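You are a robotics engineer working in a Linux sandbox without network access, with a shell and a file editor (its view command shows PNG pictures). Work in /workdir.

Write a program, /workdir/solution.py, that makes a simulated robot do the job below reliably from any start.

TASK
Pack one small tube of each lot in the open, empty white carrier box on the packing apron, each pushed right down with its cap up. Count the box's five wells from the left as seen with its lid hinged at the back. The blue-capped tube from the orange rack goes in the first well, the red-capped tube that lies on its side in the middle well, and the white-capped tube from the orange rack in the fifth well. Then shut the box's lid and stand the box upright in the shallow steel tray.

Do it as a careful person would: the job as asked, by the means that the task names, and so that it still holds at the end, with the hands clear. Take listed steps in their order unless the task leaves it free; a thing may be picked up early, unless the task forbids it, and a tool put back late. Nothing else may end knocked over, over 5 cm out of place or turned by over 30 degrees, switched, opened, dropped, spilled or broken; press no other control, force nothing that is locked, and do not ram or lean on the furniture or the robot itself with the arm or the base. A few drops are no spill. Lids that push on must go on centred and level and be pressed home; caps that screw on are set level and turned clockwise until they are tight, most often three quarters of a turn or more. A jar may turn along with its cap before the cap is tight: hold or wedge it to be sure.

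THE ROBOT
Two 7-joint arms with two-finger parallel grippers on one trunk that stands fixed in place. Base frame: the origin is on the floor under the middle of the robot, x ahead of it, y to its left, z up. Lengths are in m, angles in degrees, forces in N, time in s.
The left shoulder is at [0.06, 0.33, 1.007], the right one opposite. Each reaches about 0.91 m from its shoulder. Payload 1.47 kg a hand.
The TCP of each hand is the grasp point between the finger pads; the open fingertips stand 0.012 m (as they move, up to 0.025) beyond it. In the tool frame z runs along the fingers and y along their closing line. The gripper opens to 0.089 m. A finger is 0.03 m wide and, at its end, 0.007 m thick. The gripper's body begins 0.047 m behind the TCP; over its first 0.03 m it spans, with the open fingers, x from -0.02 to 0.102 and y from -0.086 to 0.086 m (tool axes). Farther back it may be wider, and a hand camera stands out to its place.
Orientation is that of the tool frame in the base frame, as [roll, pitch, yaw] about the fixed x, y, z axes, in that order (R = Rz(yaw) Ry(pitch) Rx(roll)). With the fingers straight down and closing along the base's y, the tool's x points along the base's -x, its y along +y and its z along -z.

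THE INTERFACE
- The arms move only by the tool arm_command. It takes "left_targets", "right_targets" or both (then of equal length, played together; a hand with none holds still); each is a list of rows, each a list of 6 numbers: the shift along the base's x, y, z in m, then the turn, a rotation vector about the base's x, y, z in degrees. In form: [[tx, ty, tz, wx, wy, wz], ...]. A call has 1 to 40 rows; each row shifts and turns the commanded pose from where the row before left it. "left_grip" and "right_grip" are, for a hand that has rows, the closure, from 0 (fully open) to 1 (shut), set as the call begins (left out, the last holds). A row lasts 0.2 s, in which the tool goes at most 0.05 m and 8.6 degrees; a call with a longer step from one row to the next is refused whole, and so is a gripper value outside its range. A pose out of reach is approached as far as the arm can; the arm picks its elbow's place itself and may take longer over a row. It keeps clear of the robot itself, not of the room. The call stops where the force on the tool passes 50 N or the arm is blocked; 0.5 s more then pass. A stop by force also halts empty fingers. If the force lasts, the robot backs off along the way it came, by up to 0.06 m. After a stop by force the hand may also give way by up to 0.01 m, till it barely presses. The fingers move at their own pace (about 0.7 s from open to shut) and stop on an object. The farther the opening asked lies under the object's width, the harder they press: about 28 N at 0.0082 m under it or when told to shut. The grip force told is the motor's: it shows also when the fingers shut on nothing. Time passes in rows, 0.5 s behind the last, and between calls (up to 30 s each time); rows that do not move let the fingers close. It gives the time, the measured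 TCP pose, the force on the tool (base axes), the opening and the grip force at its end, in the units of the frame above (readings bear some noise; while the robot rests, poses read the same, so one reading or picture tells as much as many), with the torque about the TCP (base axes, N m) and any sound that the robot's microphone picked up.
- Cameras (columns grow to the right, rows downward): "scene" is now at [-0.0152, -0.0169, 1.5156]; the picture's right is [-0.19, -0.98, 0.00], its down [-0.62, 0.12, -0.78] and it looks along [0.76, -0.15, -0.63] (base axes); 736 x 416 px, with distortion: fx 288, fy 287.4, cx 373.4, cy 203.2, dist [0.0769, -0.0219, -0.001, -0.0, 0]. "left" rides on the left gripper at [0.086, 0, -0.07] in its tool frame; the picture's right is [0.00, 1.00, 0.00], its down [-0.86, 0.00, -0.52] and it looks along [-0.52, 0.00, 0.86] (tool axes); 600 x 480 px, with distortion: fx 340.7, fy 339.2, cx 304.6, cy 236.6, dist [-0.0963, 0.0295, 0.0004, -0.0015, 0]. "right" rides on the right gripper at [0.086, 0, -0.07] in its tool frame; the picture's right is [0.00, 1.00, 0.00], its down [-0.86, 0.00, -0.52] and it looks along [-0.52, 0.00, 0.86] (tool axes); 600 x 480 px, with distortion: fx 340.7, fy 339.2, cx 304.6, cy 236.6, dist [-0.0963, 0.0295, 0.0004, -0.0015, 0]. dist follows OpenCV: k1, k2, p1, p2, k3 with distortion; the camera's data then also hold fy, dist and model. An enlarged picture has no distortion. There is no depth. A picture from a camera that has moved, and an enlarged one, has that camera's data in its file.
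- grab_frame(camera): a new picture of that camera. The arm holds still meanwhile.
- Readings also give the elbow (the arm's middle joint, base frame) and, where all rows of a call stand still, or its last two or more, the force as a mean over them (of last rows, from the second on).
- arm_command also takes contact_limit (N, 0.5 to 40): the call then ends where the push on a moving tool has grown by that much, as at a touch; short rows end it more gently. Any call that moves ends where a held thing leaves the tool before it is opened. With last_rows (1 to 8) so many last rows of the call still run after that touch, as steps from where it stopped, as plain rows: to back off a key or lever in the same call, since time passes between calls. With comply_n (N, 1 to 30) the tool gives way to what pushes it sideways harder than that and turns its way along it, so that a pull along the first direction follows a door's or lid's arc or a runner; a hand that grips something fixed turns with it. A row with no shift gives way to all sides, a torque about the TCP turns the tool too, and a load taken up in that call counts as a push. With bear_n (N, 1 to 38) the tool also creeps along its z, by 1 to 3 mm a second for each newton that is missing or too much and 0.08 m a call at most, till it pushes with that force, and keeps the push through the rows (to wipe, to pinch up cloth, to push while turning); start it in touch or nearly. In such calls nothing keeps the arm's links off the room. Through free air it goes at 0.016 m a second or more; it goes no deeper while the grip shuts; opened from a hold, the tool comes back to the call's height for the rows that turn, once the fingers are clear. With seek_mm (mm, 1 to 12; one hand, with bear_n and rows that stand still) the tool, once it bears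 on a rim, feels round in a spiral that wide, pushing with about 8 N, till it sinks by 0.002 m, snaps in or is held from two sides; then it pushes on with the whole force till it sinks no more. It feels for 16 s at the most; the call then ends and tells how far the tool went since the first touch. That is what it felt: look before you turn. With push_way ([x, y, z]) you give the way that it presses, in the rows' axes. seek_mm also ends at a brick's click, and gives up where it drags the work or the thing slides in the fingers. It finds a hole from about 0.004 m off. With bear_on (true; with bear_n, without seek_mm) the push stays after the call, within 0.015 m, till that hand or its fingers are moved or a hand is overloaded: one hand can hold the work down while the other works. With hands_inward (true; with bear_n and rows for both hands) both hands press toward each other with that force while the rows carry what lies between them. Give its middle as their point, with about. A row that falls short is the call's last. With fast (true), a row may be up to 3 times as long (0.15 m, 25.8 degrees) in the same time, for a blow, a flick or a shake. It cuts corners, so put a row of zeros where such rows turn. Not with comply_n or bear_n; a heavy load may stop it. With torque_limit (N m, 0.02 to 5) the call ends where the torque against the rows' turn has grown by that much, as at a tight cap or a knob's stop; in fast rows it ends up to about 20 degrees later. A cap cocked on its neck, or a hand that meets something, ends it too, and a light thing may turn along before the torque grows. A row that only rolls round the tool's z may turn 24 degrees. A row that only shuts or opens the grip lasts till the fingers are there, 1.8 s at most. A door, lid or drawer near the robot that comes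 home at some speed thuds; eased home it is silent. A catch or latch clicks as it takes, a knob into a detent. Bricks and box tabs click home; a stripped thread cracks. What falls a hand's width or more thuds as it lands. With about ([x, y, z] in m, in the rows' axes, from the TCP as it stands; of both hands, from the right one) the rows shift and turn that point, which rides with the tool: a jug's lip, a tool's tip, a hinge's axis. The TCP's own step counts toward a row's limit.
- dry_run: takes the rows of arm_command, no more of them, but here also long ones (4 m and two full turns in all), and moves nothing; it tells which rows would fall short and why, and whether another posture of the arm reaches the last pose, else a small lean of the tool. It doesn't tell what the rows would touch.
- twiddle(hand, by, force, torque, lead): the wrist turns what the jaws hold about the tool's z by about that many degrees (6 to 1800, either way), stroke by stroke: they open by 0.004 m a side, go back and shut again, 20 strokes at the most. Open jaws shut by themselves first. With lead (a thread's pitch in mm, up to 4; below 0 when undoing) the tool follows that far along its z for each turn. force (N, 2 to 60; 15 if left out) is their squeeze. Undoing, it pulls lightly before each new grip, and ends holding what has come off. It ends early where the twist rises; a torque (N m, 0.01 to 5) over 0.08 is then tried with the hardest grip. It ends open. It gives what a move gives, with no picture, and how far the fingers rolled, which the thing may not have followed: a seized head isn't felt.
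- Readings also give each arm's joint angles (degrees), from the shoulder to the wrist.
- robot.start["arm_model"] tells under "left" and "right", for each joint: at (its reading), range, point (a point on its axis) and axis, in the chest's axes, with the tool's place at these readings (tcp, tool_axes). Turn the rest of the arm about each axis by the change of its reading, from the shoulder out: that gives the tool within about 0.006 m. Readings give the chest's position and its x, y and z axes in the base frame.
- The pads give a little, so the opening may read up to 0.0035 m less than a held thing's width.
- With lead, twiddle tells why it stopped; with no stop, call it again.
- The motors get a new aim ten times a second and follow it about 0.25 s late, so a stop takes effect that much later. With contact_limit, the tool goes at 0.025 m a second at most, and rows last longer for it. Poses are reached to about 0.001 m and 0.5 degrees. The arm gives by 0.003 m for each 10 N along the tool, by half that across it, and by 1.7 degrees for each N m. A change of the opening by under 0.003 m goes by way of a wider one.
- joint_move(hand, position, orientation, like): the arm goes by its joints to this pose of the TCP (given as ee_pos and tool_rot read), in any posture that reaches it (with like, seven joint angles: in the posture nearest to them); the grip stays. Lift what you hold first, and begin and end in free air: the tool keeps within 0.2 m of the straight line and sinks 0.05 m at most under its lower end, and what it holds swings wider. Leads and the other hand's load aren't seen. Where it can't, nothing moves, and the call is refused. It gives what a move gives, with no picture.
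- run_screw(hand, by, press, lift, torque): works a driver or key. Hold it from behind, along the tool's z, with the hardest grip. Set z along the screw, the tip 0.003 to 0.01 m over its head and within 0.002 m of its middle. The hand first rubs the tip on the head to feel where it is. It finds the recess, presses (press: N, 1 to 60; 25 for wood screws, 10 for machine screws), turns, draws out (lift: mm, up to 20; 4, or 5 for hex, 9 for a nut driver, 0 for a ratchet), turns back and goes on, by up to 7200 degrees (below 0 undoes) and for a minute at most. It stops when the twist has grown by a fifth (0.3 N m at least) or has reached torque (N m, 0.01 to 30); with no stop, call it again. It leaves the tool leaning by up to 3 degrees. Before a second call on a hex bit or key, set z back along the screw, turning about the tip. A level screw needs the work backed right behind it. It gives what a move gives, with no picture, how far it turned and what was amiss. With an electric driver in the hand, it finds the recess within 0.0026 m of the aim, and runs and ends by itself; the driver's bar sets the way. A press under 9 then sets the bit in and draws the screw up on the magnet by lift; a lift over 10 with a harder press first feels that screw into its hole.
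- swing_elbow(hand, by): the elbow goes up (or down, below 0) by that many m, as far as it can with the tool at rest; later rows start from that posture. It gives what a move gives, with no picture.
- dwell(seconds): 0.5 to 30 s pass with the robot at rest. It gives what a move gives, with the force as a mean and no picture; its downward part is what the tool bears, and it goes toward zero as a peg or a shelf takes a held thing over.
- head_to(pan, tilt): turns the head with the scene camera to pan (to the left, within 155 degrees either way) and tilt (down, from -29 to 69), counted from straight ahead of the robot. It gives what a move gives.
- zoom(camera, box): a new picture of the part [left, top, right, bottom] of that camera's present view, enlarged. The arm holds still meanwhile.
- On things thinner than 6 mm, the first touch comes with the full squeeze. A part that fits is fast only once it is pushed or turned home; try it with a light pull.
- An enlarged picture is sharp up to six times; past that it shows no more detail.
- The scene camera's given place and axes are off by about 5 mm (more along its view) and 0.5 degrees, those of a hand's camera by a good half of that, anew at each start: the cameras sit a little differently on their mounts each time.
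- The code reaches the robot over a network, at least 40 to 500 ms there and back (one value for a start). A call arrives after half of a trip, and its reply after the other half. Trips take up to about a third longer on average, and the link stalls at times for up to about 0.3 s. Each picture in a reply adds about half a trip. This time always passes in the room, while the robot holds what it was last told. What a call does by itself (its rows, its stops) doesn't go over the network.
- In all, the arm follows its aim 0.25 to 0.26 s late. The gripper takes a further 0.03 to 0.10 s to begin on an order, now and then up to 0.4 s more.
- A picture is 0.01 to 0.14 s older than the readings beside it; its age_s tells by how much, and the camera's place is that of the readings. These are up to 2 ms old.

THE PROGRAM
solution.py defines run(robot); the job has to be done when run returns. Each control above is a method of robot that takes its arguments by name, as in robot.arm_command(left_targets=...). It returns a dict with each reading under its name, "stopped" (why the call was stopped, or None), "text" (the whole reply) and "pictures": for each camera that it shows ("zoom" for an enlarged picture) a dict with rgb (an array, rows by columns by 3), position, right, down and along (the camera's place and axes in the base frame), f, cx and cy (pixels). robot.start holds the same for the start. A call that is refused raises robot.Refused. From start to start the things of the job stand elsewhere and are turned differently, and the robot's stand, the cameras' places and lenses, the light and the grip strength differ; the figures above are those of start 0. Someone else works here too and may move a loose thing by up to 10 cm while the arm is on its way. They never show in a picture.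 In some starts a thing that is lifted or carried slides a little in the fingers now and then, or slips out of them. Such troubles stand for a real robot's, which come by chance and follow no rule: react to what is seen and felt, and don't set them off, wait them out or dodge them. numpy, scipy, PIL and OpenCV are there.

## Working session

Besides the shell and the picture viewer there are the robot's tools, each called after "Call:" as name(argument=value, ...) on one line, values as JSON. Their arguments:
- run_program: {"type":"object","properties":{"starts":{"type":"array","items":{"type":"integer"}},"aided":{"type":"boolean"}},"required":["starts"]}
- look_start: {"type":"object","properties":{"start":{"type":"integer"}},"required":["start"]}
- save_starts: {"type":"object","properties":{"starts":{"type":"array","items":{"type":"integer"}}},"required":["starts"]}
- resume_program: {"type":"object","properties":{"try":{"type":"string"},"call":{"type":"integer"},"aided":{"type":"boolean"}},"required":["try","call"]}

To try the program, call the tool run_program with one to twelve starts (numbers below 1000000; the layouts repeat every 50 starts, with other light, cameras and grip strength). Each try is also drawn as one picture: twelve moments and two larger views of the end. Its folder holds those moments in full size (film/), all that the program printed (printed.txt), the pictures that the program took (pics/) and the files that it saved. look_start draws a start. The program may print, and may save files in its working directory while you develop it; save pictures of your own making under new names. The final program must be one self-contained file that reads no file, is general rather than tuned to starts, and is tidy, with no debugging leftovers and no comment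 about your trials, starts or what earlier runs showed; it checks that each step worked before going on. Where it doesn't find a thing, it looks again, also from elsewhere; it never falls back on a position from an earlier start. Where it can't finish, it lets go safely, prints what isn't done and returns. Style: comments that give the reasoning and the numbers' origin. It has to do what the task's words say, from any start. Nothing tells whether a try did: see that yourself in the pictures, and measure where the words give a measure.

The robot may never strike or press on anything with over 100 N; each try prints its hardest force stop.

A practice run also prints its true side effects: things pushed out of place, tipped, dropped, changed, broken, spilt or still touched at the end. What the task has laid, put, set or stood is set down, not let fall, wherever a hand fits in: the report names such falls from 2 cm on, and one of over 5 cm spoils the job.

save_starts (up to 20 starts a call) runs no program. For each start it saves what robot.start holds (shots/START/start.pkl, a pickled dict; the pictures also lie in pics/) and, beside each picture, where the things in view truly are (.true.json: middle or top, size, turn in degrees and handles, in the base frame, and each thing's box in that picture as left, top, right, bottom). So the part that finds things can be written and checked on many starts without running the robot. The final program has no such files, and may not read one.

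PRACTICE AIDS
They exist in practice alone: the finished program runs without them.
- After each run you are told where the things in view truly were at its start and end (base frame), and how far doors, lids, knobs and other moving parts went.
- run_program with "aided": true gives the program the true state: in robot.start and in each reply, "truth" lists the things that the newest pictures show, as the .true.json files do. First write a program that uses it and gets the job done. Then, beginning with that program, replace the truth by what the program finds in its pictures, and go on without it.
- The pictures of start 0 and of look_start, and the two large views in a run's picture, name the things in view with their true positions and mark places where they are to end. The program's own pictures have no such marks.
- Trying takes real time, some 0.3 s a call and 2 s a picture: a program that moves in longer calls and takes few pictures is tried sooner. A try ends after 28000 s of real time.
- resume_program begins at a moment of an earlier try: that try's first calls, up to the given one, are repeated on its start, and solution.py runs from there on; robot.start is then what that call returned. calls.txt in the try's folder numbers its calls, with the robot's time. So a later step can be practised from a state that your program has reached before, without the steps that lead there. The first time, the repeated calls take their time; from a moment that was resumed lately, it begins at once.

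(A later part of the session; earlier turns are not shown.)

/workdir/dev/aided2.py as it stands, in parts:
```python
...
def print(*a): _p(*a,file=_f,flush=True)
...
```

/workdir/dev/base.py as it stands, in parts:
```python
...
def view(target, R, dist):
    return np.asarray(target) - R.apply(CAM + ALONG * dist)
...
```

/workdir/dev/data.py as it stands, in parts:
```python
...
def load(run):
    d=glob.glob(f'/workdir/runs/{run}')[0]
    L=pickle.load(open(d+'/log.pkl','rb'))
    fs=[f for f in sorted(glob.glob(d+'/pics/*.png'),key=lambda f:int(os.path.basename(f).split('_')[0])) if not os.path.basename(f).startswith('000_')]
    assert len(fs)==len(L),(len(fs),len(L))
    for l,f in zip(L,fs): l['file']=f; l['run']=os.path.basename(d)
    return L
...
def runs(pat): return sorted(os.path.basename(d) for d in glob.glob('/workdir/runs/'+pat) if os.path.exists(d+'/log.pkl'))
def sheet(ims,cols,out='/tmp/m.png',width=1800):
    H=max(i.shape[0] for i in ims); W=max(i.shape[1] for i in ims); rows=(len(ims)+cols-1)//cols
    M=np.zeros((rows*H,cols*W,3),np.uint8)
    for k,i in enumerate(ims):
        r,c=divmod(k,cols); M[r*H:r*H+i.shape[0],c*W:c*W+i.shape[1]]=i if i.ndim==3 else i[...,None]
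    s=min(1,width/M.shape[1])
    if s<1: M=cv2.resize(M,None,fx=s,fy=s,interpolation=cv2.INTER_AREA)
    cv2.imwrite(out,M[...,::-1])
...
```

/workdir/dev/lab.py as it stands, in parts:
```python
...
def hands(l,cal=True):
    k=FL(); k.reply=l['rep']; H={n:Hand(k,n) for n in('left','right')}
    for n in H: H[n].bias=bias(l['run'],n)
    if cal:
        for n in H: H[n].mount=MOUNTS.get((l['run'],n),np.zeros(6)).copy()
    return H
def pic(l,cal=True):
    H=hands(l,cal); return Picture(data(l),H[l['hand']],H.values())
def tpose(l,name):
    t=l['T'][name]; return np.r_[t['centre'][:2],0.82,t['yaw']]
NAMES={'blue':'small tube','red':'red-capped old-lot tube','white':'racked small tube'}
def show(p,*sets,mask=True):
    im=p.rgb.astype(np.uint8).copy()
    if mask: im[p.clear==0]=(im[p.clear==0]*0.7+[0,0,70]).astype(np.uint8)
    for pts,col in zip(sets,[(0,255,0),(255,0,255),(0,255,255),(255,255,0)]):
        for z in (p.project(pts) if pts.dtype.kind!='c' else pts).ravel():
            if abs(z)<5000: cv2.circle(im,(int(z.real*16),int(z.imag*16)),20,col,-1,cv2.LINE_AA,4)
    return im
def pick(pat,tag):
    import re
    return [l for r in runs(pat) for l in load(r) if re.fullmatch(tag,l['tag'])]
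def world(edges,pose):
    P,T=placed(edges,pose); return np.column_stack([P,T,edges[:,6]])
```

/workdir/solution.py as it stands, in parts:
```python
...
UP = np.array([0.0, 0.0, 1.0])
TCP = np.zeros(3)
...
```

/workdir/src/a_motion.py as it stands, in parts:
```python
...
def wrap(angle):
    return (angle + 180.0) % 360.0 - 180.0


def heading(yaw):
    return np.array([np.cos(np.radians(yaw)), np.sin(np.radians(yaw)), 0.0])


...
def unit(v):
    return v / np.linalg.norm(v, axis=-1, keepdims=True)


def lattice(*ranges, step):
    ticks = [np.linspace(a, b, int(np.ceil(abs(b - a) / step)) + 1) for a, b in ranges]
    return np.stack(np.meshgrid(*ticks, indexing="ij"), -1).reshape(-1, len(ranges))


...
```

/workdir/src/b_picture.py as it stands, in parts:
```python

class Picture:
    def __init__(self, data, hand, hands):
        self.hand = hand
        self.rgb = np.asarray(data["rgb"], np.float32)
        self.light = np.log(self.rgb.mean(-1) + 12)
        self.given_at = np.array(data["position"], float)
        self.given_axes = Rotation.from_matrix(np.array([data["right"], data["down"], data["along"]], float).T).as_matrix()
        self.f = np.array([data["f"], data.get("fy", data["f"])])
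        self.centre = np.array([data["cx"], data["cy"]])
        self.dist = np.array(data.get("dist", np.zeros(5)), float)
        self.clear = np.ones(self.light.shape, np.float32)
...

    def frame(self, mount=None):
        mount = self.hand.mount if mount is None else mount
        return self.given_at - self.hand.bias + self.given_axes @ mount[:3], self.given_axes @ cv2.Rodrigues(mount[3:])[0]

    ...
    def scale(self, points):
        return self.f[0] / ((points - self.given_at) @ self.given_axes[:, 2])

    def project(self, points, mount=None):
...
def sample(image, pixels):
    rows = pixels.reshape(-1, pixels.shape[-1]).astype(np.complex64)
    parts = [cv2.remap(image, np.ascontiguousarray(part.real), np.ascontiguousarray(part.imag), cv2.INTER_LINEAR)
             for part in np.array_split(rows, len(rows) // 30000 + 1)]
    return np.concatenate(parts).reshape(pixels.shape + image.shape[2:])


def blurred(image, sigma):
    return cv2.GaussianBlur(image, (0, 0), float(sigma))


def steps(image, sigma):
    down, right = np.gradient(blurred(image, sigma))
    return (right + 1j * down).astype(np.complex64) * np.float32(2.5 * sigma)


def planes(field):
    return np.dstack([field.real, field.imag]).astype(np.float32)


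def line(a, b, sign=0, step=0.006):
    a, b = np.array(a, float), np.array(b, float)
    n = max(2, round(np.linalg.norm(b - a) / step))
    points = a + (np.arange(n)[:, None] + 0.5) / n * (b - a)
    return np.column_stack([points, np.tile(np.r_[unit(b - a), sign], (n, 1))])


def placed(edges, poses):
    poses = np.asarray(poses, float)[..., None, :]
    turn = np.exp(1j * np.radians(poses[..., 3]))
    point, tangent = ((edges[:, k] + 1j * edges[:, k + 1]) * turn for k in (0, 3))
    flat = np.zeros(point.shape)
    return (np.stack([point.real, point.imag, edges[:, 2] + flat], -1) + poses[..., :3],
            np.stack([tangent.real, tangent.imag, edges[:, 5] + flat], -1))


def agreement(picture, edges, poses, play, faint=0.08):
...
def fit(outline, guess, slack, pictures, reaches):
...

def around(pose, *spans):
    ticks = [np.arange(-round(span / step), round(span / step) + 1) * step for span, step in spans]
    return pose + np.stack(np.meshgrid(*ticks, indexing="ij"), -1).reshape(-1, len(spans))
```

View /tmp/m.png

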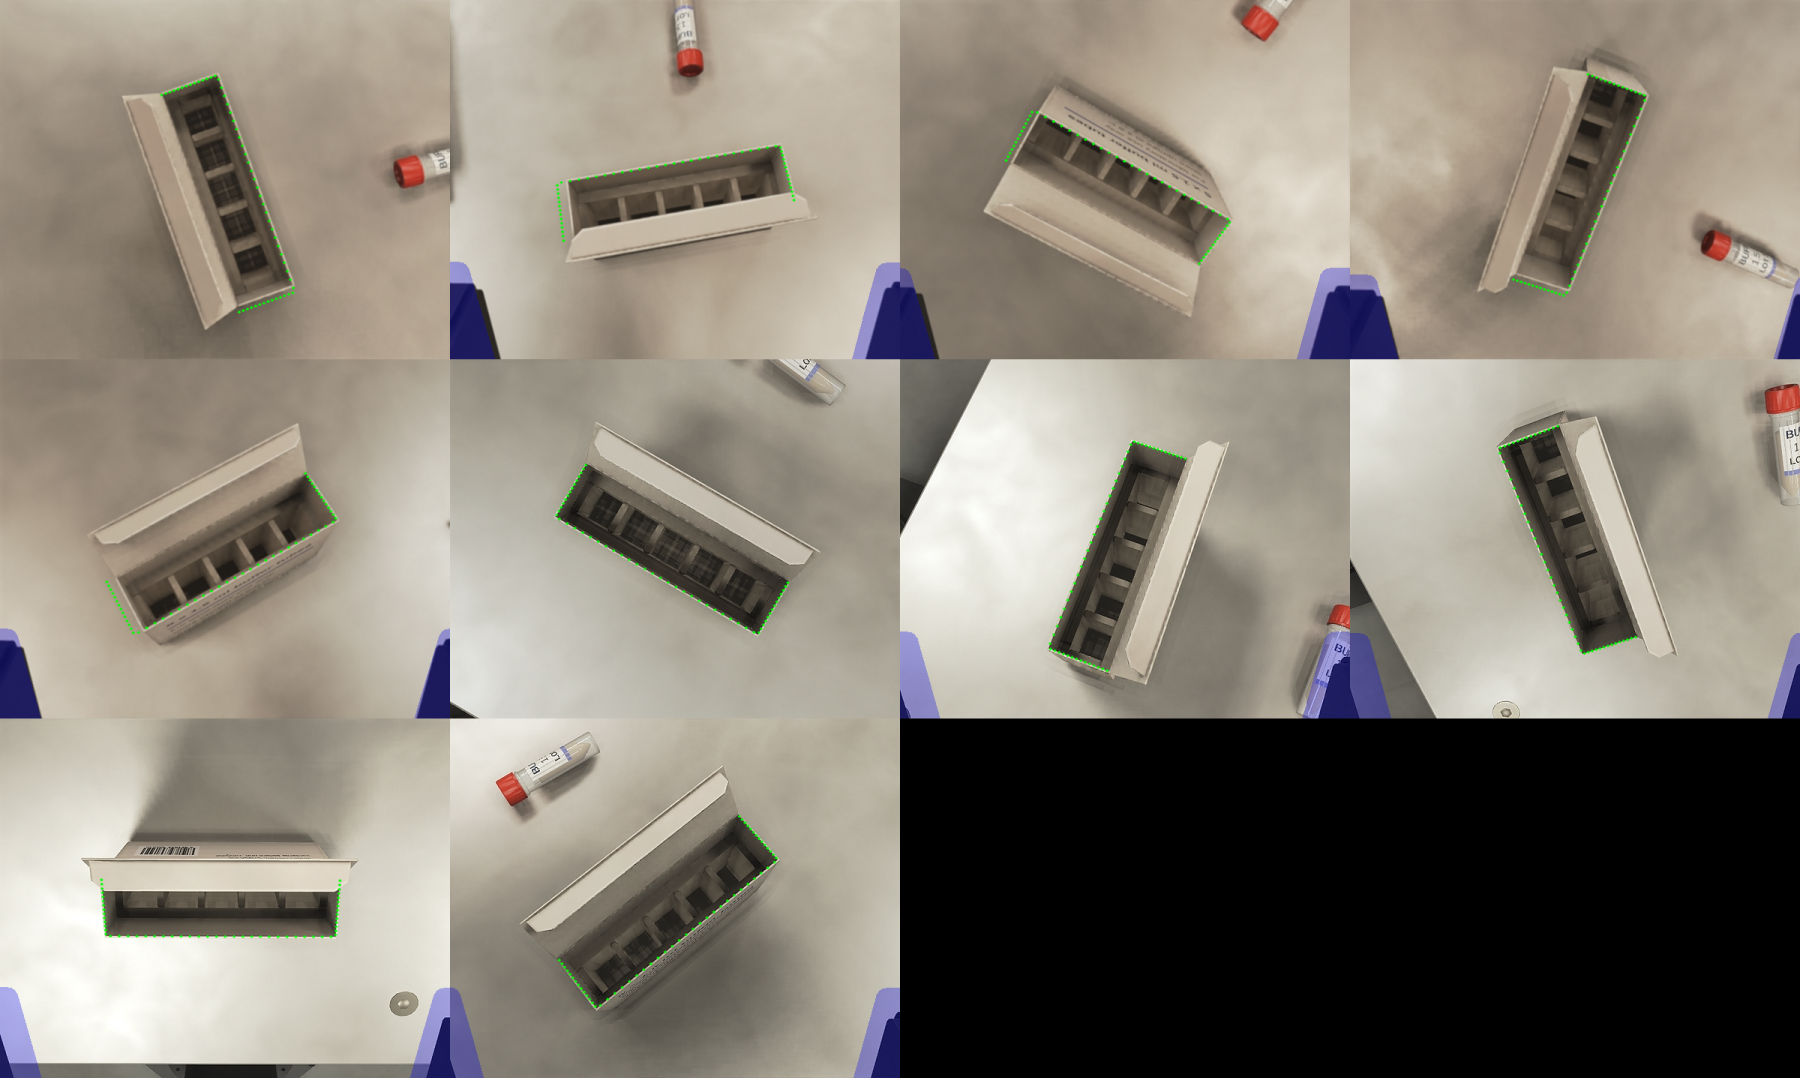

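```bash
cd /workdir && python3 - <<'EOF'
s=open('src/b_picture.py').read()
a=s.index('def line('); b=s.index('def placed(')
s=s[:a]+'''def line(a, b, count, sign=0):
    a, b = np.array(a, float), np.array(b, float)
    points = a + (np.arange(count)[:, None] + 0.5) / count * (b - a)
    return np.column_stack([points, np.tile(np.r_[unit(b - a), sign], (count, 1))])


def rectangle(length, width, height, corner=0.0, sign=0):
    a, b = length / 2, width / 2
    half = np.vstack([line((corner - a, -b, height), (a - corner, -b, height), 16, sign),
                      line((a, corner - b, height), (a, b - corner, height), 12, sign)])
    return np.vstack([half, half * [-1, -1, 1, -1, -1, 1, 1]])


'''+s[b:]
open('src/b_picture.py','w').write(s)
EOF
cat > /tmp/t.py <<'EOF'
exec(open('/workdir/dev/lab.py').read())
a,b,z=0.0395,0.0105,0.051
RIM=np.vstack([line((-a,-b,z),(a,-b,z),20,1),line((-a,b,z),(-a,-b,z),8,1),line((a,-b,z),(a,b,z),8,1)])
LID=np.vstack([line((0.034,0.0135,0.0739),(-0.034,0.0135,0.0739),12,1),line((0.04,0.0218,0.07),(-0.04,0.0218,0.07),8)])
BOX=np.vstack([RIM,LID]); TRAY=rectangle(0.127,0.087,0.015,0.012)
def search(p,E,xr,yr,turn):
    t=time.time()
    g=lattice(xr,yr,step=0.004); c=np.array([(x,y,0.82,w) for w in range(0,turn,8) for x,y in g])
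    s=agreement(p,E[::2],c,0.003); out=[]
    for k in range(6):
        i=s.argmax(); near=(np.linalg.norm(c[:,:2]-c[i,:2],axis=1)<0.01)&(np.abs(wrap(c[:,3]-c[i,3]))<25)
        f=around(c[i],(0.004,0.001),(0.004,0.001),(0,1),(8,2)); q=agreement(p,E,f,0.001); out.append((q.max(),s[i],f[q.argmax()])); s[near]=-1
    return out,time.time()-t
for r in runs('01[23]_*'):
    L=pick(r,'survey')[:2]
    p=pic(L[0],False); out,t=search(p,BOX,(0.5,0.88),(-0.1,0.3),360); tp=tpose(L[0],'carrier box')
    print(r,'%.1fs'%t,' '.join('%.2f/%.2f(%.0f,%.0f)'%(q,s,1000*np.linalg.norm((v-tp)[:2]),wrap(v[3]-tp[3])) for q,s,v in out))
EOF
time python3 /tmp/t.py
```

```text
012_start0 6.8s 0.78/0.81(6,0) 0.66/0.77(132,6) 0.61/0.74(231,6) 0.56/0.70(137,-174) 0.51/0.69(187,-174) 0.61/0.66(154,-176)
012_start12 6.0s 0.82/0.84(1,1) 0.72/0.78(131,-33) 0.74/0.76(155,147) 0.61/0.73(190,147) 0.57/0.71(161,-33) 0.65/0.70(119,-35)
012_start16 6.5s 0.87/0.88(3,1) 0.78/0.78(184,9) 0.68/0.76(195,9) 0.66/0.75(190,-171) 0.67/0.72(4,-179) 0.60/0.66(159,-171)
012_start5 6.4s 0.89/0.88(3,0) 0.77/0.79(158,-132) 0.66/0.76(182,-132) 0.69/0.71(132,46) 0.73/0.67(4,0) 0.63/0.67(118,48)
013_start1 6.4s 0.63/0.78(3,1) 0.69/0.75(133,-89) 0.63/0.75(139,91) 0.60/0.69(116,-89) 0.66/0.69(109,89) 0.61/0.66(99,89)
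013_start10 6.0s 0.75/0.80(183,-43) 0.72/0.78(157,137) 0.66/0.75(2,-1) 0.57/0.72(7,179) 0.66/0.72(148,135) 0.63/0.70(236,-43)
013_start11 6.8s 0.88/0.85(3,-1) 0.75/0.76(158,-133) 0.67/0.74(130,47) 0.64/0.73(225,-133) 0.60/0.70(120,47) 0.58/0.68(166,47)
013_start12 6.5s 0.82/0.84(3,1) 0.71/0.78(131,-33) 0.73/0.73(154,147) 0.65/0.72(118,-35) 0.57/0.70(160,-33) 0.58/0.69(137,147)
013_start13 5.9s 0.87/0.83(4,0) 0.73/0.78(97,-62) 0.64/0.73(87,-62) 0.75/0.71(120,118) 0.54/0.67(187,-62) 0.65/0.65(12,0)
013_start2 5.8s 0.84/0.89(5,0) 0.57/0.74(127,36) 0.58/0.71(212,34) 0.66/0.70(152,-146) 0.54/0.68(132,-148) 0.69/0.67(8,0)
013_start3 5.8s 0.75/0.78(1,-1) 0.67/0.74(150,83) 0.66/0.74(171,-97) 0.74/0.72(1,-179) 0.63/0.71(256,83) 0.57/0.66(173,-97)
013_start4 5.7s 0.83/0.82(1,-1) 0.58/0.78(97,73) 0.66/0.71(13,-1) 0.69/0.71(125,-107) 0.58/0.68(227,-107) 0.55/0.67(106,-107)
013_start6 5.3s 0.58/0.76(5,-178) 0.68/0.75(139,-100) 0.64/0.75(3,0) 0.73/0.72(164,80) 0.61/0.71(249,80) 0.60/0.70(173,-100)
013_start7 5.6s 0.81/0.80(4,0) 0.71/0.78(119,-108) 0.64/0.73(93,72) 0.61/0.71(184,74) 0.60/0.66(5,-180) 0.64/0.65(85,70)
013_start8 6.4s 0.76/0.79(141,100) 0.70/0.76(113,-80) 0.76/0.75(1,-178) 0.69/0.75(7,0) 0.63/0.70(104,-82) 0.66/0.67(221,100)
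013_start9 6.6s 0.83/0.86(1,-180) 0.82/0.85(2,0) 0.77/0.81(152,-26) 0.67/0.78(198,-26) 0.72/0.74(128,154) 0.53/0.63(134,-24)
real	1m40.777s
user	1m43.319s
sys	0m3.220s
```

```bash
cd /workdir && ls runs/013_start4; cat runs/013_start4/printed.txt | tail -5; python3 - <<'EOF'
s=open('src/b_picture.py').read()
a=s.index('def around(')
s=s[:a]+'''def search(picture, edges, places, yaw=0.0, span=180.0, play=0.004):
    turn = np.degrees(1.5 / np.linalg.norm(edges[:, :2], axis=1).max())
    yaws = yaw + lattice((-span, span), step=turn * play)
    poses = np.column_stack([np.repeat(places, len(yaws), 0), np.tile(yaws, (len(places), 1))])
    scores = agreement(picture, edges[::2], poses, play)
    while play > 0.0011:
        play /= 2
        nearby = lattice((-1, 1), (-1, 1), (0, 0), (-1, 1), step=1) * [play, play, 0, 0.7 * turn * play]
        poses = (poses[np.argsort(scores)[-150:], None] + nearby).reshape(-1, 4)
        scores = agreement(picture, edges, poses, play)
    return poses[scores.argmax()], scores.max()
'''
s=s.replace('''    def frame(self, mount=None):''','''    def tinted(self, tint):
        other = copy.copy(self)
        other.light, other.tint = np.log(self.rgb + 12) @ np.float32(TINTS[tint]), tint
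        return other

    def frame(self, mount=None):''')
s=s.replace('''

class Picture:''','''
TINTS = {"red": (1, -0.5, -0.5), "blue": (-0.5, -0.5, 1), "white": (0, 0, 1), "orange": (0.3, 0.7, -1)}


class Picture:''')
open('src/b_picture.py','w').write(s)
s=open('src/a_motion.py').read()
open('src/a_motion.py','w').write('import copy\n\n'+s)
EOF
cat >> dev/lab.py <<'EOF'
a,b,z=0.0395,0.0105,0.051
RIM=np.vstack([line((-a,-b,z),(a,-b,z),20,1),line((-a,b,z),(-a,-b,z),10,1),line((a,-b,z),(a,b,z),10,1)])
LID=np.vstack([line((0.034,0.0135,0.0739),(-0.034,0.0135,0.0739),12,1),line((0.04,0.0218,0.07),(-0.04,0.0218,0.07),8),line((0.04,0.0106,0.051),(0.04,0.0218,0.07),4),line((-0.04,0.0106,0.051),(-0.04,0.0218,0.07),4)])
BOX=np.vstack([RIM,LID]); TRAY=rectangle(0.127,0.087,0.015,0.012)
EOF
cat > /tmp/t.py <<'EOF'
exec(open('/workdir/dev/lab.py').read())
rng=np.random.default_rng(0); R={}
for l in pick('01[23]_*','cal_.*|box_hover|box_left|held_gate|held_gate_own|seated|hold_hover')[int(sys.argv[1])::6]:
    p=pic(l); tp=tpose(l,'carrier box'); t=time.time()
    pl=tp[:3]+np.r_[rng.uniform(-0.01,0.01,2),0]+lattice((-0.018,0.018),(-0.018,0.018),(0,0),step=0.006)
    g,s=search(p,BOX,pl,rng.uniform(0,10)); g2,s2=search(p,BOX,pl,tp[3]+180,60)
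    v,m=fit(lambda v,p:world(RIM,v),g,[0.01,0.01,1e-6,5],[p],(0.0015,0.0007)); m=m[0]
    R.setdefault(l['tag'],[]).append(np.r_[s,s2,s-s2,1000*(v-tp)[:2],wrap(v[3]-tp[3]),m[:20].mean(),max(m[20:30].mean(),m[30:].mean()),time.time()-t])
    if abs(R[l['tag']][-1][3:6]).max()>1.2 or s-s2<0.08: print(l['file'][14:],l['tag'],R[l['tag']][-1])
for k,A in R.items():
    A=np.array(A); print(k,len(A),'min',A.min(0),'max',A.max(0))
EOF
(python3 /tmp/t.py 0 > /tmp/o0 &  python3 /tmp/t.py 1 >/tmp/o1; wait); cat /tmp/o0 /tmp/o1
```

```text
calls.txt
film
film.png
log.pkl
pics
printed.txt
say.txt
solution.py
    return self.send([np.r_[by, 0, 0, 0] / n] * n, width, touch)
           ~~~~~~~~~^^^^^^^^^^^^^^^^^^^^^^^^^^^^^^^^^^^^^^^^^^^^
  File "solution.py", line 167, in send
    raise Trouble(f"the {self.name} arm was stopped: {stop}")
<run_path>.Trouble: the left arm was stopped: stopped in row 1 (left hand): the held thing left the tool; the commanded pose is now the measured one
012_start12/pics/013_zoom.png cal_left [ 0.83  0.72  0.11 -0.93 -2.9  -0.07  1.    1.    0.5 ]
012_start16/pics/129_zoom.png held_gate [ 0.41  0.34  0.07  0.59 -0.19 -1.53  0.35  0.9   0.58]
013_start2/pics/016_zoom.png cal_left [ 0.65  0.63  0.02 -0.21  0.16  0.43  1.    1.    0.48]
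cal_left 12 min [ 0.65  0.51  0.02 -0.93 -2.9  -0.37  0.8   1.    0.47] max [0.9  0.72 0.3  0.47 0.45 0.43 1.   1.   0.58]
box_left 2 min [ 0.68  0.33  0.35 -0.19  0.37  0.03  1.    0.5   0.48] max [0.91 0.52 0.38 0.04 0.66 0.62 1.   1.   0.52]
held_gate 8 min [ 0.37  0.26  0.07 -0.99 -0.63 -1.53  0.3   0.8   0.49] max [0.88 0.59 0.33 0.59 0.54 0.46 1.   1.   0.58]
cal_right 12 min [ 0.79  0.53  0.1  -0.33 -0.27 -0.35  1.    1.    0.46] max [0.88 0.69 0.34 0.51 0.67 0.51 1.   1.   0.51]
hold_hover 4 min [ 0.84  0.57  0.26  0.31 -0.4  -0.18  1.    1.    0.47] max [0.85 0.58 0.29 0.85 0.6  0.24 1.   1.   0.52]
box_hover 6 min [ 0.68  0.39  0.21 -0.52 -0.55 -0.19  1.    0.4   0.46] max [0.83 0.47 0.36 0.84 0.18 0.12 1.   1.   0.5 ]
seated 5 min [ 0.81  0.6   0.17 -1.18 -0.42 -0.41  1.    1.    0.47] max [0.86 0.65 0.26 0.44 0.84 0.5  1.   1.   0.51]
held_gate_own 4 min [ 0.8   0.6   0.2   0.07 -0.27 -0.45  1.    1.    0.49] max [0.87 0.67 0.21 0.74 0.87 0.54 1.   1.   0.52]
012_start5/pics/078_zoom.png held_gate [0.62 0.51 0.1  1.17 0.54 2.01 0.4  1.   0.59]
013_start1/pics/013_zoom.png cal_left [0.77 0.6  0.17 0.66 1.27 0.5  1.   1.   0.54]
013_start11/pics/008_zoom.png cal_left [ 0.63  0.58  0.05 -0.04 -0.74 -0.12  1.    1.    0.5 ]
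013_start12/pics/140_zoom.png held_gate [0.82 0.55 0.27 0.21 1.7  0.29 1.   1.   0.54]
013_start8/pics/127_zoom.png held_gate_own [ 0.54  0.51  0.03  0.85 -0.53  0.04  0.9   1.    0.49]
cal_left 16 min [ 0.63  0.51  0.05 -0.46 -0.99 -0.46  1.    1.    0.47] max [0.89 0.62 0.37 0.98 1.27 0.55 1.   1.   0.58]
cal_right 9 min [ 0.79  0.5   0.17 -0.3  -0.38 -0.24  1.    0.8   0.47] max [0.85 0.68 0.31 0.47 0.73 1.   1.   1.   0.52]
seated 7 min [ 0.82  0.58  0.19 -0.64 -0.31 -0.42  1.    1.    0.48] max [0.86 0.66 0.27 0.5  0.8  0.71 1.   1.   0.52]
box_left 6 min [ 0.67  0.41  0.22 -0.19 -0.3  -0.34  1.    0.4   0.47] max [0.92 0.51 0.46 0.6  0.62 0.33 1.   1.   0.51]
held_gate 10 min [ 0.39  0.28  0.1  -0.38 -0.14 -0.21  0.35  1.    0.49] max [0.86 0.58 0.31 1.17 1.7  2.01 1.   1.   0.59]
held_gate_own 5 min [ 0.54  0.51  0.03  0.05 -0.53 -0.28  0.85  1.    0.47] max [0.88 0.62 0.26 0.85 0.28 0.25 1.   1.   0.51]
```

```bash
cd /workdir && cat > /tmp/t.py <<'EOF'
exec(open('/workdir/dev/lab.py').read())
ims=[]
for r in ['013_start1','013_start10','013_start13','013_start9']:
    L=load(r); seen=set()
    for l in L:
        if l['tag'] in('held_hover','held_hover_own') and (l['tag'],l['held']) not in seen:
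            seen.add((l['tag'],l['held'])); p=pic(l); c=np.array(l['T'][l['held']]['centre'])-UP*0.015
            z=p.project(c); s=p.scale(c)/1000; w=16*s
            M=np.array([[2*w/300,0,z.real-w],[0,2*w/300,z.imag-w]])
            ims.append(cv2.warpAffine(p.rgb.astype(np.uint8),M,(300,300),flags=cv2.WARP_INVERSE_MAP|cv2.INTER_CUBIC))
sheet(ims,6)
EOF
python3 /tmp/t.py
```

```text
(no output)
```

View /tmp/m.png

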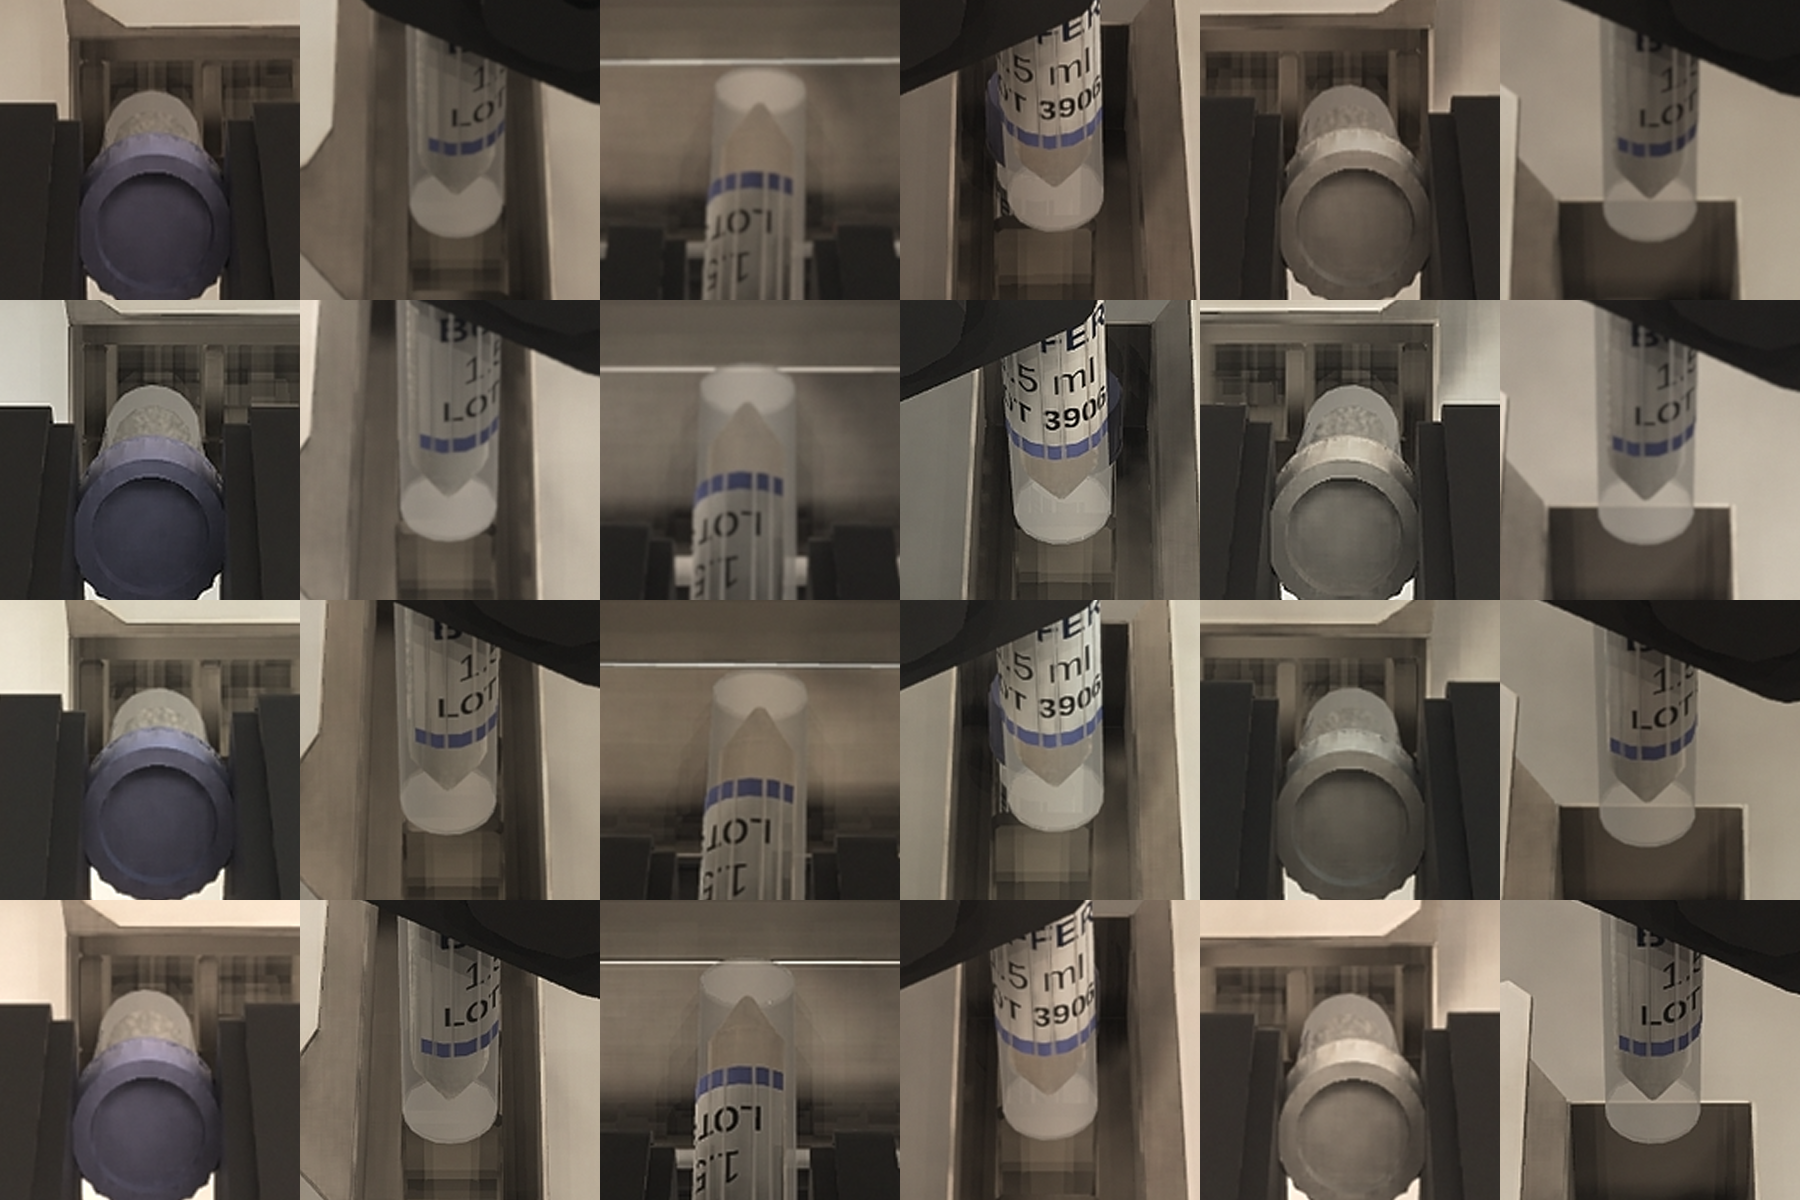

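```bash
cd /workdir && python3 - <<'EOF'
s=open('src/b_picture.py').read()
a=s.index('def placed(')
s=s[:a]+'''def arc(centre, outward, radius, eye, sign):
    sight = centre - eye
    side = unit(np.cross(outward, sight) + 1e-9)
    bulge = np.cross(outward, side) * np.copysign(1, outward @ sight)
    angles = (np.arange(14)[:, None] + 0.5) / 14 * np.pi
    return np.column_stack([centre + radius * (np.sin(angles) * bulge + np.cos(angles) * side),
                            np.cos(angles) * bulge - np.sin(angles) * side, np.full(14, sign)])


def cylinder(a, b, radius, eye, sign):
    axis = unit(b - a)
    side = radius * unit(np.cross(axis, a - eye) + 1e-9)
    return np.vstack([arc(a, -axis, radius, eye, sign), arc(b, axis, radius, eye, sign),
                      line(a + side, b + side, 8, sign), line(b - side, a - side, 8, sign)])


def placed(edges, poses):
    poses = np.asarray(poses, float)[..., None, :]
    turn = np.exp(1j * np.radians(poses[..., 3]))
    point, tangent = ((edges[:, k] + 1j * edges[:, k + 1]) * turn for k in (0, 3))
    flat = np.zeros(point.shape)
    return (np.stack([point.real, point.imag, edges[:, 2] + flat], -1) + poses[..., :3],
            np.stack([tangent.real, tangent.imag, edges[:, 5] + flat], -1))


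def agreement(picture, edges, poses, play, faint=0.08):
    scale = np.median(picture.scale(poses[:, :3] + edges[0, 2] * UP))
    spread, fine = max(0.8, 0.7 * play * scale), max(0.8, 0.0004 * scale)
    wide, sharp = steps(picture.light, spread), steps(picture.light, fine)
    signed = planes(wide / np.hypot(np.abs(wide), 2 * faint) * picture.clear)
    unsigned = blurred(planes(sharp ** 2 / (np.abs(sharp) ** 2 + faint ** 2) * picture.clear), spread)
    fields = np.dstack([signed, np.tanh(unsigned * np.hypot(1, 0.7 * spread / fine))]).astype(np.float32)
    scores = []
    for part in np.array_split(poses, len(poses) // 4000 + 1):
        pixels, normals = picture.normals(*placed(edges, part))
        found = sample(fields, pixels).view(np.complex64)
        scores.append(np.where(edges[:, 6] == 0, (found[..., 1] * normals.conj() ** 2).real,
                               (found[..., 0] * normals.conj()).real * edges[:, 6]).mean(-1))
    return np.concatenate(scores)


def search(sights, places, yaw=0.0, span=180.0, play=0.004):
    turn = np.degrees(1.5 / max(np.linalg.norm(edges[:, :2], axis=1).max() for _, edges in sights))
    yaws = yaw + lattice((-span, span), step=turn * play)
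    poses = np.column_stack([np.repeat(places, len(yaws), 0), np.tile(yaws, (len(places), 1))])
    scores = np.mean([agreement(picture, edges[::2], poses, play) for picture, edges in sights], axis=0)
    while play > 0.0006:
        play /= 2
        nearby = lattice((-1, 1), (-1, 1), (0, 0), (-1, 1) if span else (0, 0), step=1) * [play, play, 0, 0.7 * turn * play]
        poses = (poses[np.argsort(scores)[-150:], None] + nearby).reshape(-1, 4)
        scores = np.mean([agreement(picture, edges, poses, play) for picture, edges in sights], axis=0)
    return poses[scores.argmax()], scores.max()


def matches(picture, edges, pose, reach, faint=0.05):
    points, tangents = placed(edges, pose)
    pixels, normals = picture.normals(points, tangents)
    scale = picture.scale(points)
    field = planes(steps(picture.light, max(0.8, 0.00025 * np.median(scale))))
    ticks = np.linspace(-1, 1, 41)
    ladder = pixels[:, None] + (normals * np.maximum(reach * scale, 1.5))[:, None] * ticks
    across = np.mean([sample(field, ladder + (1j * normals * scale * side)[:, None]).view(np.complex64)[..., 0]
                      for side in (-0.0006, 0, 0.0006)], axis=0) * normals.conj()[:, None]
    rise = np.where(edges[:, 6:] == 0, np.abs(across.real), edges[:, 6:] * across.real)
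    before, here, after = rise[:, :-2], rise[:, 1:-1], rise[:, 2:]
    peaks = (here > before) & (here >= after) & (here > faint) & (here > 1.5 * np.abs(across.imag[:, 1:-1]))
    best = np.arange(len(edges)), (peaks * here * (1.2 - ticks[1:-1] ** 2)).argmax(1)
    between = 0.5 * (before[best] - after[best]) / np.minimum(before[best] - 2 * here[best] + after[best], -1e-9)
    found = ladder[:, 1:-1][best] + (ladder[:, 1] - ladder[:, 0]) * np.clip(between, -1, 1)
    seen = peaks[best] & (sample(picture.clear, found[None])[0] > 0.99)
    return picture, edges[seen], found[seen], (normals * scale)[seen]


def robust(misses, slack, soft):
    def residuals(change):
        errors = misses(change * slack) / soft
        return np.r_[np.sign(errors) * np.sqrt(np.log1p(errors ** 2)), change]

    return least_squares(residuals, np.zeros(len(slack)), max_nfev=40).x * slack


def fit(sights, guess, slack=(0.005, 0.005, 0, 5), reaches=(0.0015, 0.0007)):
    pose = guess = np.array(guess, float)
    for reach in reaches:
        pairs = [matches(picture, edges, pose, reach) for picture, edges in sights]

        def misses(change):
            return np.concatenate([((picture.project(placed(edges, guess + change)[0]) - found) / normals).real
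                                   for picture, edges, found, normals in pairs])

        pose = guess + robust(misses, np.array(slack), max(0.0002, 0.2 * reach))
    return pose, np.sum(np.abs(misses(pose - guess)) < 0.6 * reach) / sum(len(edges) for _, edges in sights)
'''
open('src/b_picture.py','w').write(s)
EOF
cat > /tmp/t.py <<'EOF'
exec(open('/workdir/dev/lab.py').read())
A={}; ims=[]
for r in runs('013_*'):
    L=load(r)
    for i,l in enumerate(L):
        if l['tag']=='held_hover_own':
            o=L[i+1]; P=[pic(l),pic(o)]; t=l['T'][l['held']]; b=np.array(t['centre'])-UP*0.0235; t0=time.time()
            for p in P: p.clear[:]=1
            S=[(p,arc(TCP,-UP,0.00515,p.eye-b,1)) for p in P]
            pl=b+np.random.uniform(-0.003,0.003,3)*[1,0.3,1]+lattice((-0.008,0.008),(-0.002,0.002),(-0.008,0.008),step=0.001)
            g,s=search(S,pl,0,0,0.001); v,q=fit(S,g,(0.003,0.003,0.003,0))
            bx,qb=fit([(p,RIM) for p in [pic(L[i-1]),pic(L[i-2])]],tpose(l,'carrier box'))
            h=hands(l)[l['hand']]
            A.setdefault(l['held'],[]).append(np.r_[s,q,1000*(v[:3]-b),t['tilt'],1000*(v[:3]-h.tcp)@h.axes,qb,1000*(bx-tpose(l,'carrier box'))[:2],time.time()-t0])
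            if len(ims)<12: ims+=[show(p,placed(e,v)[0],mask=False) for p,e in S]
for k,a in A.items(): print(k); print(np.array(a))
sheet(ims,4)
EOF
python3 /tmp/t.py
```

```text
small tube
[[  0.89   0.75  -0.07  -0.19  -0.23   0.   -14.53  -0.23  56.43   0.79   0.1    0.37   0.46]
 [  0.95   0.96   0.34  -0.15  -0.29   1.   -16.53  -0.37  58.29   1.     0.01   0.05   0.36]
 [  0.94   0.96   0.34   0.71   0.13   0.   -15.57  -0.44  56.65   0.99   0.6   -0.06   0.42]
 [  0.95   1.    -0.13  -0.07  -1.5    0.   -15.39  -0.13  57.6    0.85   0.16  -0.12   0.39]
 [  0.93   1.     0.39  -0.91   0.08   1.   -15.29   0.61  57.25   1.     0.21  -0.25   0.35]
 [  0.96   1.     0.41   0.65  -0.55   1.   -14.67  -0.5   56.83   0.88   0.39   0.68   0.4 ]
 [  0.93   0.75   0.1   -0.66  -0.61   1.   -15.06   0.62  56.68   0.76  -0.02  -0.2    0.4 ]
 [  0.86   0.71   0.57  -0.46  -0.49   1.   -15.43   0.64  57.27   0.86   0.03  -0.47   0.38]
 [  0.96   1.    -0.56   0.07  -0.75   0.   -15.96   0.33  56.12   0.91   0.01  -0.08   0.34]
 [  0.95   1.     0.14  -0.1   -0.21   0.   -15.3   -0.4   56.99   1.     0.2    0.28   0.32]
 [  0.93   1.     0.05   0.66  -0.84   1.   -16.17  -0.36  57.1    0.81   0.15   0.27   0.41]]
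red-capped old-lot tube
[[ 0.81  1.    0.54  1.06  0.58  3.    8.54  2.   56.87  0.84  0.09  0.51  0.37]
 [ 0.82  0.93  1.2  -0.38  0.23  2.    8.62  0.25 57.74  0.91  0.46 -0.25  0.31]
 [ 0.68  0.79 -0.63 -0.6   0.58  1.    9.49 -0.54 56.16  0.38 -0.74 -0.15  0.34]
 [ 0.72  0.93  0.26  0.69 -0.24  3.    7.65  1.12 57.18  1.   -0.38  0.33  0.32]
 [ 0.79  0.75  0.53  0.54  1.09  3.    8.6   1.14 56.6   0.74 -0.74 -0.09  0.38]
 [ 0.84  1.    1.07  0.05  0.35  2.    8.2   0.64 56.6   1.    0.02  0.36  0.34]
 [ 0.88  1.    1.   -0.21  0.55  2.    8.26 -1.04 56.68  0.38 -0.33 -0.07  0.35]
 [ 0.81  1.    0.5   0.56  0.54  2.    8.13  0.45 56.71  0.97 -0.36  0.11  0.31]
 [ 0.86  0.93  0.37 -0.09 -0.02  2.    8.05  0.85 55.89  0.97  0.57 -0.52  0.4 ]
 [ 0.79  0.93 -0.15 -0.26  0.33  2.    9.24 -0.36 57.53  0.75 -0.38 -0.34  0.31]]
racked small tube
[[  0.93   0.96   0.42   0.28  -0.35   1.   -15.51  -0.54  57.5    0.51   0.22   0.94   0.38]
 [  0.96   1.     0.46   0.03  -0.53   0.   -15.74   0.15  57.4    0.85   0.58   0.1    0.37]
 [  0.95   0.96   0.4   -0.08  -0.34   0.   -16.26   0.05  56.36   0.81   0.21   0.38   0.44]
 [  0.95   1.     0.3    0.26  -0.91   1.   -16.02   0.01  58.15   0.72  -0.26  -0.24   0.3 ]
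 [  0.95   1.     0.38  -0.07  -0.88   0.   -16.4    0.62  56.76   0.81   0.54   0.78   0.33]
 [  0.95   1.     0.61   0.4   -0.14   1.   -15.93  -0.03  57.02   0.82   0.32  -0.12   0.34]
 [  0.92   0.75   0.01  -0.18   0.19   1.   -14.55  -0.59  56.42   0.62   0.37  -0.25   0.36]
 [  0.95   0.96  -0.56   0.37  -0.37   1.   -16.27  -0.65  56.86   0.85  -0.06   0.11   0.31]
 [  0.96   0.96   0.05   0.3    0.07   1.   -15.05   0.27  57.57   0.85   0.59  -0.05   0.35]
 [  0.95   1.    -0.18   0.37  -0.05   1.   -15.26  -0.64  56.86   0.84  -0.22   0.12   0.39]]
```

```bash
cd /workdir && cat > /tmp/t.py <<'EOF'
exec(open('/workdir/dev/lab.py').read())
A={}; rng=np.random.default_rng(0)
def rec(k,*v): A.setdefault(k,[]).append(np.hstack(v))
def colour(p,at):
    ref=np.log(np.median(p.rgb.reshape(-1,3),0)+12)
    c=np.log(np.median(sample(p.rgb,p.project(at+lattice((-0.004,0.004),(-0.004,0.004),(0,0),step=0.002))[None])[0],0)+12)
    return c@TINTS['red'],c@TINTS['blue'],c.mean()-ref.mean()
for r in runs('013_*')[int(sys.argv[1])::2]:
    L=load(r); n=0
    for i,l in enumerate(L):
        if l['tag'] in('rack','cap_hover'):
            n+=l['tag']=='rack'; c=['blue','white'][n-1]; p=pic(l); top=np.array(l['T'][NAMES[c]]['centre'])+UP*0.0235; top[2]=0.870
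            S=[(p.tinted(c),cylinder(TCP,-UP*0.009,0.0065,p.eye-top,1))]
            g,s=search(S,top+np.r_[rng.uniform(-0.003,0.003,2),0]+lattice((-0.012,0.012),(-0.012,0.012),(0,0),step=0.002),0,0,0.002); v,q=fit(S,g,(0.003,0.003,0,0))
            rec(l['tag']+c,s,q,1000*(v[:2]-top[:2]),colour(p,v[:3]))
        if l['tag']=='seated':
            p=pic(l); bx,q=fit([(p,RIM)],tpose(l,'carrier box'))
            for c,k in(('blue',-2),('red',0),('white',2),('none',1)):
                if c!='none' and l['T'][NAMES[c]]['centre'][2]<0.83 or c=='white' and l['held']!=NAMES[c]: continue
                top=bx[:3]+heading(bx[3])*0.015*k+UP*0.049
                S=[(p.tinted(c if c!='none' else 'white'),cylinder(TCP,-UP*0.009,0.0065,p.eye-top,1))]
                g,s=search(S,top+lattice((-0.004,0.004),(-0.004,0.004),(0,0),step=0.002),0,0,0.002); v,q=fit(S,g,(0.003,0.003,0,0))
                rec('seated'+c,s,q,1000*(v[:2]-top[:2]),colour(p,v[:3]))
        if l['tag'] in('tray','final'):
            p=pic(l); tp=tpose(l,'steel tray'); S=[(p,TRAY)]
            g,s=search(S,tp[:3]+np.r_[rng.uniform(-0.003,0.003,2),0]+lattice((-0.04,0.04),(-0.04,0.04),(0,0),step=0.006),rng.uniform(0,10),90)
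            rec(l['tag'],s,1000*(g-tp)[:2],(g[3]-tp[3]+90)%180-90)
        if l['tag'] in('shut','shut_side','shut_hover','final','shut_hold'):
            p=pic(l); tp=tpose(l,'carrier box'); tp[2]+=0.004*(l['tag']=='final'); S=[(p,rectangle(0.08,0.022,0.0515))]
            g,s=search(S,tp[:3]+np.r_[rng.uniform(-0.003,0.003,2),0]+lattice((-0.018,0.018),(-0.018,0.018),(0,0),step=0.006),rng.uniform(0,10),90); v,q=fit(S,g,(0.005,0.005,0.005,5))
            rec('box'+l['tag'],s,q,1000*(v-tp)[:3],(v[3]-tp[3]+90)%180-90)
        if l['tag']=='rack':
            p=pic(l); tp=tpose(l,'tube rack'); S=[(p.tinted('orange'),rectangle(0.136,0.058,0.022,0,-1))]
            g,s=search(S,tp[:3]+np.r_[rng.uniform(-0.003,0.003,2),0]+lattice((-0.018,0.018),(-0.018,0.018),(0,0),step=0.006),rng.uniform(0,10),90); v,q=fit(S,g)
            rec('rack',s,q,1000*(v-tp)[:2],(v[3]-tp[3]+90)%180-90)
for k,a in sorted(A.items()):
    a=np.array(a); print(k,len(a),'min',a.min(0),'max',a.max(0))
EOF
(python3 /tmp/t.py 0 > /tmp/o0 &  python3 /tmp/t.py 1 >/tmp/o1; wait); cat /tmp/o0 /tmp/o1 | sort
```

```text
boxfinal 4 min [ 0.78  1.   -0.28 -0.39  0.49 -0.44] max [0.79 1.   0.36 0.2  1.67 0.26]
boxfinal 6 min [ 0.78  1.   -0.61 -0.85  0.51 -0.12] max [0.79 1.   0.99 1.09 1.7  0.02]
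boxshut 4 min [ 0.62  1.   -0.22 -0.   -0.26 -0.13] max [0.74 1.   0.3  0.53 1.14 0.41]
boxshut 6 min [ 0.65  1.   -1.2  -0.26 -0.03 -0.17] max [0.73 1.   0.37 1.51 1.28 0.5 ]
boxshut_hold 4 min [ 0.55  0.77 -1.04  0.02  0.53 -0.05] max [0.61 0.8  0.64 0.93 1.33 0.32]
boxshut_hold 6 min [ 0.52  0.77 -0.71 -0.08  0.76  0.03] max [0.59 0.79 0.78 1.36 1.58 0.7 ]
boxshut_hover 4 min [ 0.52  0.86 -0.2  -0.13  0.45 -0.25] max [0.66 0.93 0.4  0.74 1.18 0.22]
boxshut_hover 6 min [ 0.5   0.79 -0.88 -0.1   0.13 -0.32] max [0.67 0.98 0.64 0.97 1.27 0.37]
boxshut_side 4 min [ 0.7   1.   -0.41 -0.3  -0.04 -0.03] max [0.75 1.   0.28 0.16 1.32 0.67]
boxshut_side 6 min [ 0.7   1.   -1.12 -1.39  0.13  0.13] max [0.77 1.   0.49 0.75 1.69 0.67]
cap_hoverblue 5 min [ 0.92  0.86 -0.15 -0.93 -0.07  0.09  0.09] max [ 0.92  0.98  0.48  0.02 -0.    0.18  0.22]
cap_hoverblue 6 min [ 0.9   0.89 -0.38 -0.62 -0.1   0.1   0.09] max [0.94 1.   0.82 0.93 0.   0.2  0.23]
cap_hoverwhite 4 min [ 0.96  0.75 -0.16 -0.8   0.07 -0.14  0.46] max [ 0.96  1.    0.04  0.15  0.13 -0.06  0.51]
cap_hoverwhite 6 min [ 0.95  0.73 -0.53 -0.87  0.05 -0.14  0.38] max [ 0.96  1.    0.48  1.88  0.13 -0.05  0.53]
final 4 min [ 0.75 -1.78  0.53 -1.03] max [0.77 1.29 0.88 0.54]
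final 6 min [ 0.75 -1.71 -1.58 -1.07] max [0.77 0.23 2.38 1.19]
rack 12 min [ 0.86  0.71 -1.06 -1.2  -0.12] max [0.93 0.96 0.57 2.   0.42]
rack 9 min [ 0.88  0.68 -0.85 -0.68 -0.46] max [0.93 0.95 0.34 1.09 0.19]
rackblue 5 min [ 0.91  0.84 -0.41 -0.94 -0.07  0.08 -0.16] max [ 0.95  0.93  0.49  0.19  0.01  0.19 -0.08]
rackblue 6 min [ 0.92  0.86 -0.52 -1.67 -0.08  0.1  -0.15] max [ 0.95  0.91  0.48  0.5   0.    0.17 -0.07]
rackwhite 4 min [ 0.92  0.91 -0.3  -0.49  0.05 -0.11  0.14] max [ 0.96  0.95  0.26  0.59  0.11 -0.04  0.23]
rackwhite 6 min [ 0.95  0.91 -0.53 -0.45  0.04 -0.1   0.11] max [ 0.96  1.    0.53  1.57  0.09 -0.05  0.21]
seatedblue 13 min [ 0.56  0.82 -0.8  -3.95 -0.06  0.07 -0.64] max [ 0.66  0.98  0.78  0.9   0.02  0.17 -0.17]
seatedblue 18 min [ 0.52  0.8  -1.12 -0.71 -0.12  0.07 -0.68] max [ 0.68  1.    0.66  2.28  0.03  0.21 -0.18]
seatednone 13 min [ 0.21  0.18 -5.61 -1.55  0.11 -0.21 -1.3 ] max [ 0.37  0.5   3.4   5.55  0.22 -0.1  -0.86]
seatednone 18 min [ 0.19  0.18 -5.59 -2.86  0.03 -0.22 -1.3 ] max [ 0.35  0.55  3.13  5.66  0.2  -0.07 -0.81]
seatedred 12 min [ 0.85  0.57 -1.57 -1.25  0.88 -0.72 -0.83] max [ 0.91  0.91  0.55  0.94  1.11 -0.52 -0.7 ]
seatedred 8 min [ 0.88  0.7  -0.31 -0.68  0.88 -0.67 -0.83] max [ 0.9   0.93  1.    1.2   1.06 -0.51 -0.68]
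seatedwhite 4 min [ 0.88  0.8  -0.2  -1.15  0.08 -0.13  0.06] max [ 0.91  0.95  0.32  0.64  0.12 -0.1   0.15]
seatedwhite 6 min [ 0.88  0.84 -0.91 -0.22  0.02 -0.15  0.04] max [ 0.93  0.98  0.27  0.88  0.13 -0.04  0.13]
tray 4 min [ 0.75 -1.46  0.8  -0.53] max [ 0.83 -0.12  2.02  0.69]
tray 6 min [ 0.76 -1.96  0.37 -0.88] max [0.85 0.09 1.4  0.9 ]
```

```bash
cd /workdir && cat > /tmp/t.py <<'EOF'
exec(open('/workdir/dev/lab.py').read())
ims=[]
for l in pick('013_*','lying_hover')[:6]:
    p=pic(l); c=np.array(l['T'][NAMES['red']]['centre']); c[2]=0.826
    g=lattice((0.012,-0.012),(0.03,-0.03),(0,0),step=0.0001).reshape(241,601,3)+c+UP*0.003
    z=p.project(g); im=sample(p.rgb,z)
    for k in range(0,601,50): im[:12,k]=(0,255,0)
    ims.append(im.astype(np.uint8))
    t=sample(p.tinted('blue').light,z); ims.append(np.clip(128+400*(t-np.median(t)),0,255).astype(np.uint8))
for l in pick('013_*','survey')[:12:2]:
    p=pic(l); c=np.array(l['T'][NAMES['red']]['centre']); c[2]=0.826
    g=lattice((0.012,-0.012),(0.03,-0.03),(0,0),step=0.0001).reshape(241,601,3)+c
    z=p.project(g); ims.append(sample(p.rgb,z).astype(np.uint8))
    t=sample(p.tinted('blue').light,z); ims.append(np.clip(128+400*(t-np.median(t)),0,255).astype(np.uint8))
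sheet(ims,4,width=1700)
EOF
python3 /tmp/t.py
```

```text
(no output)
```

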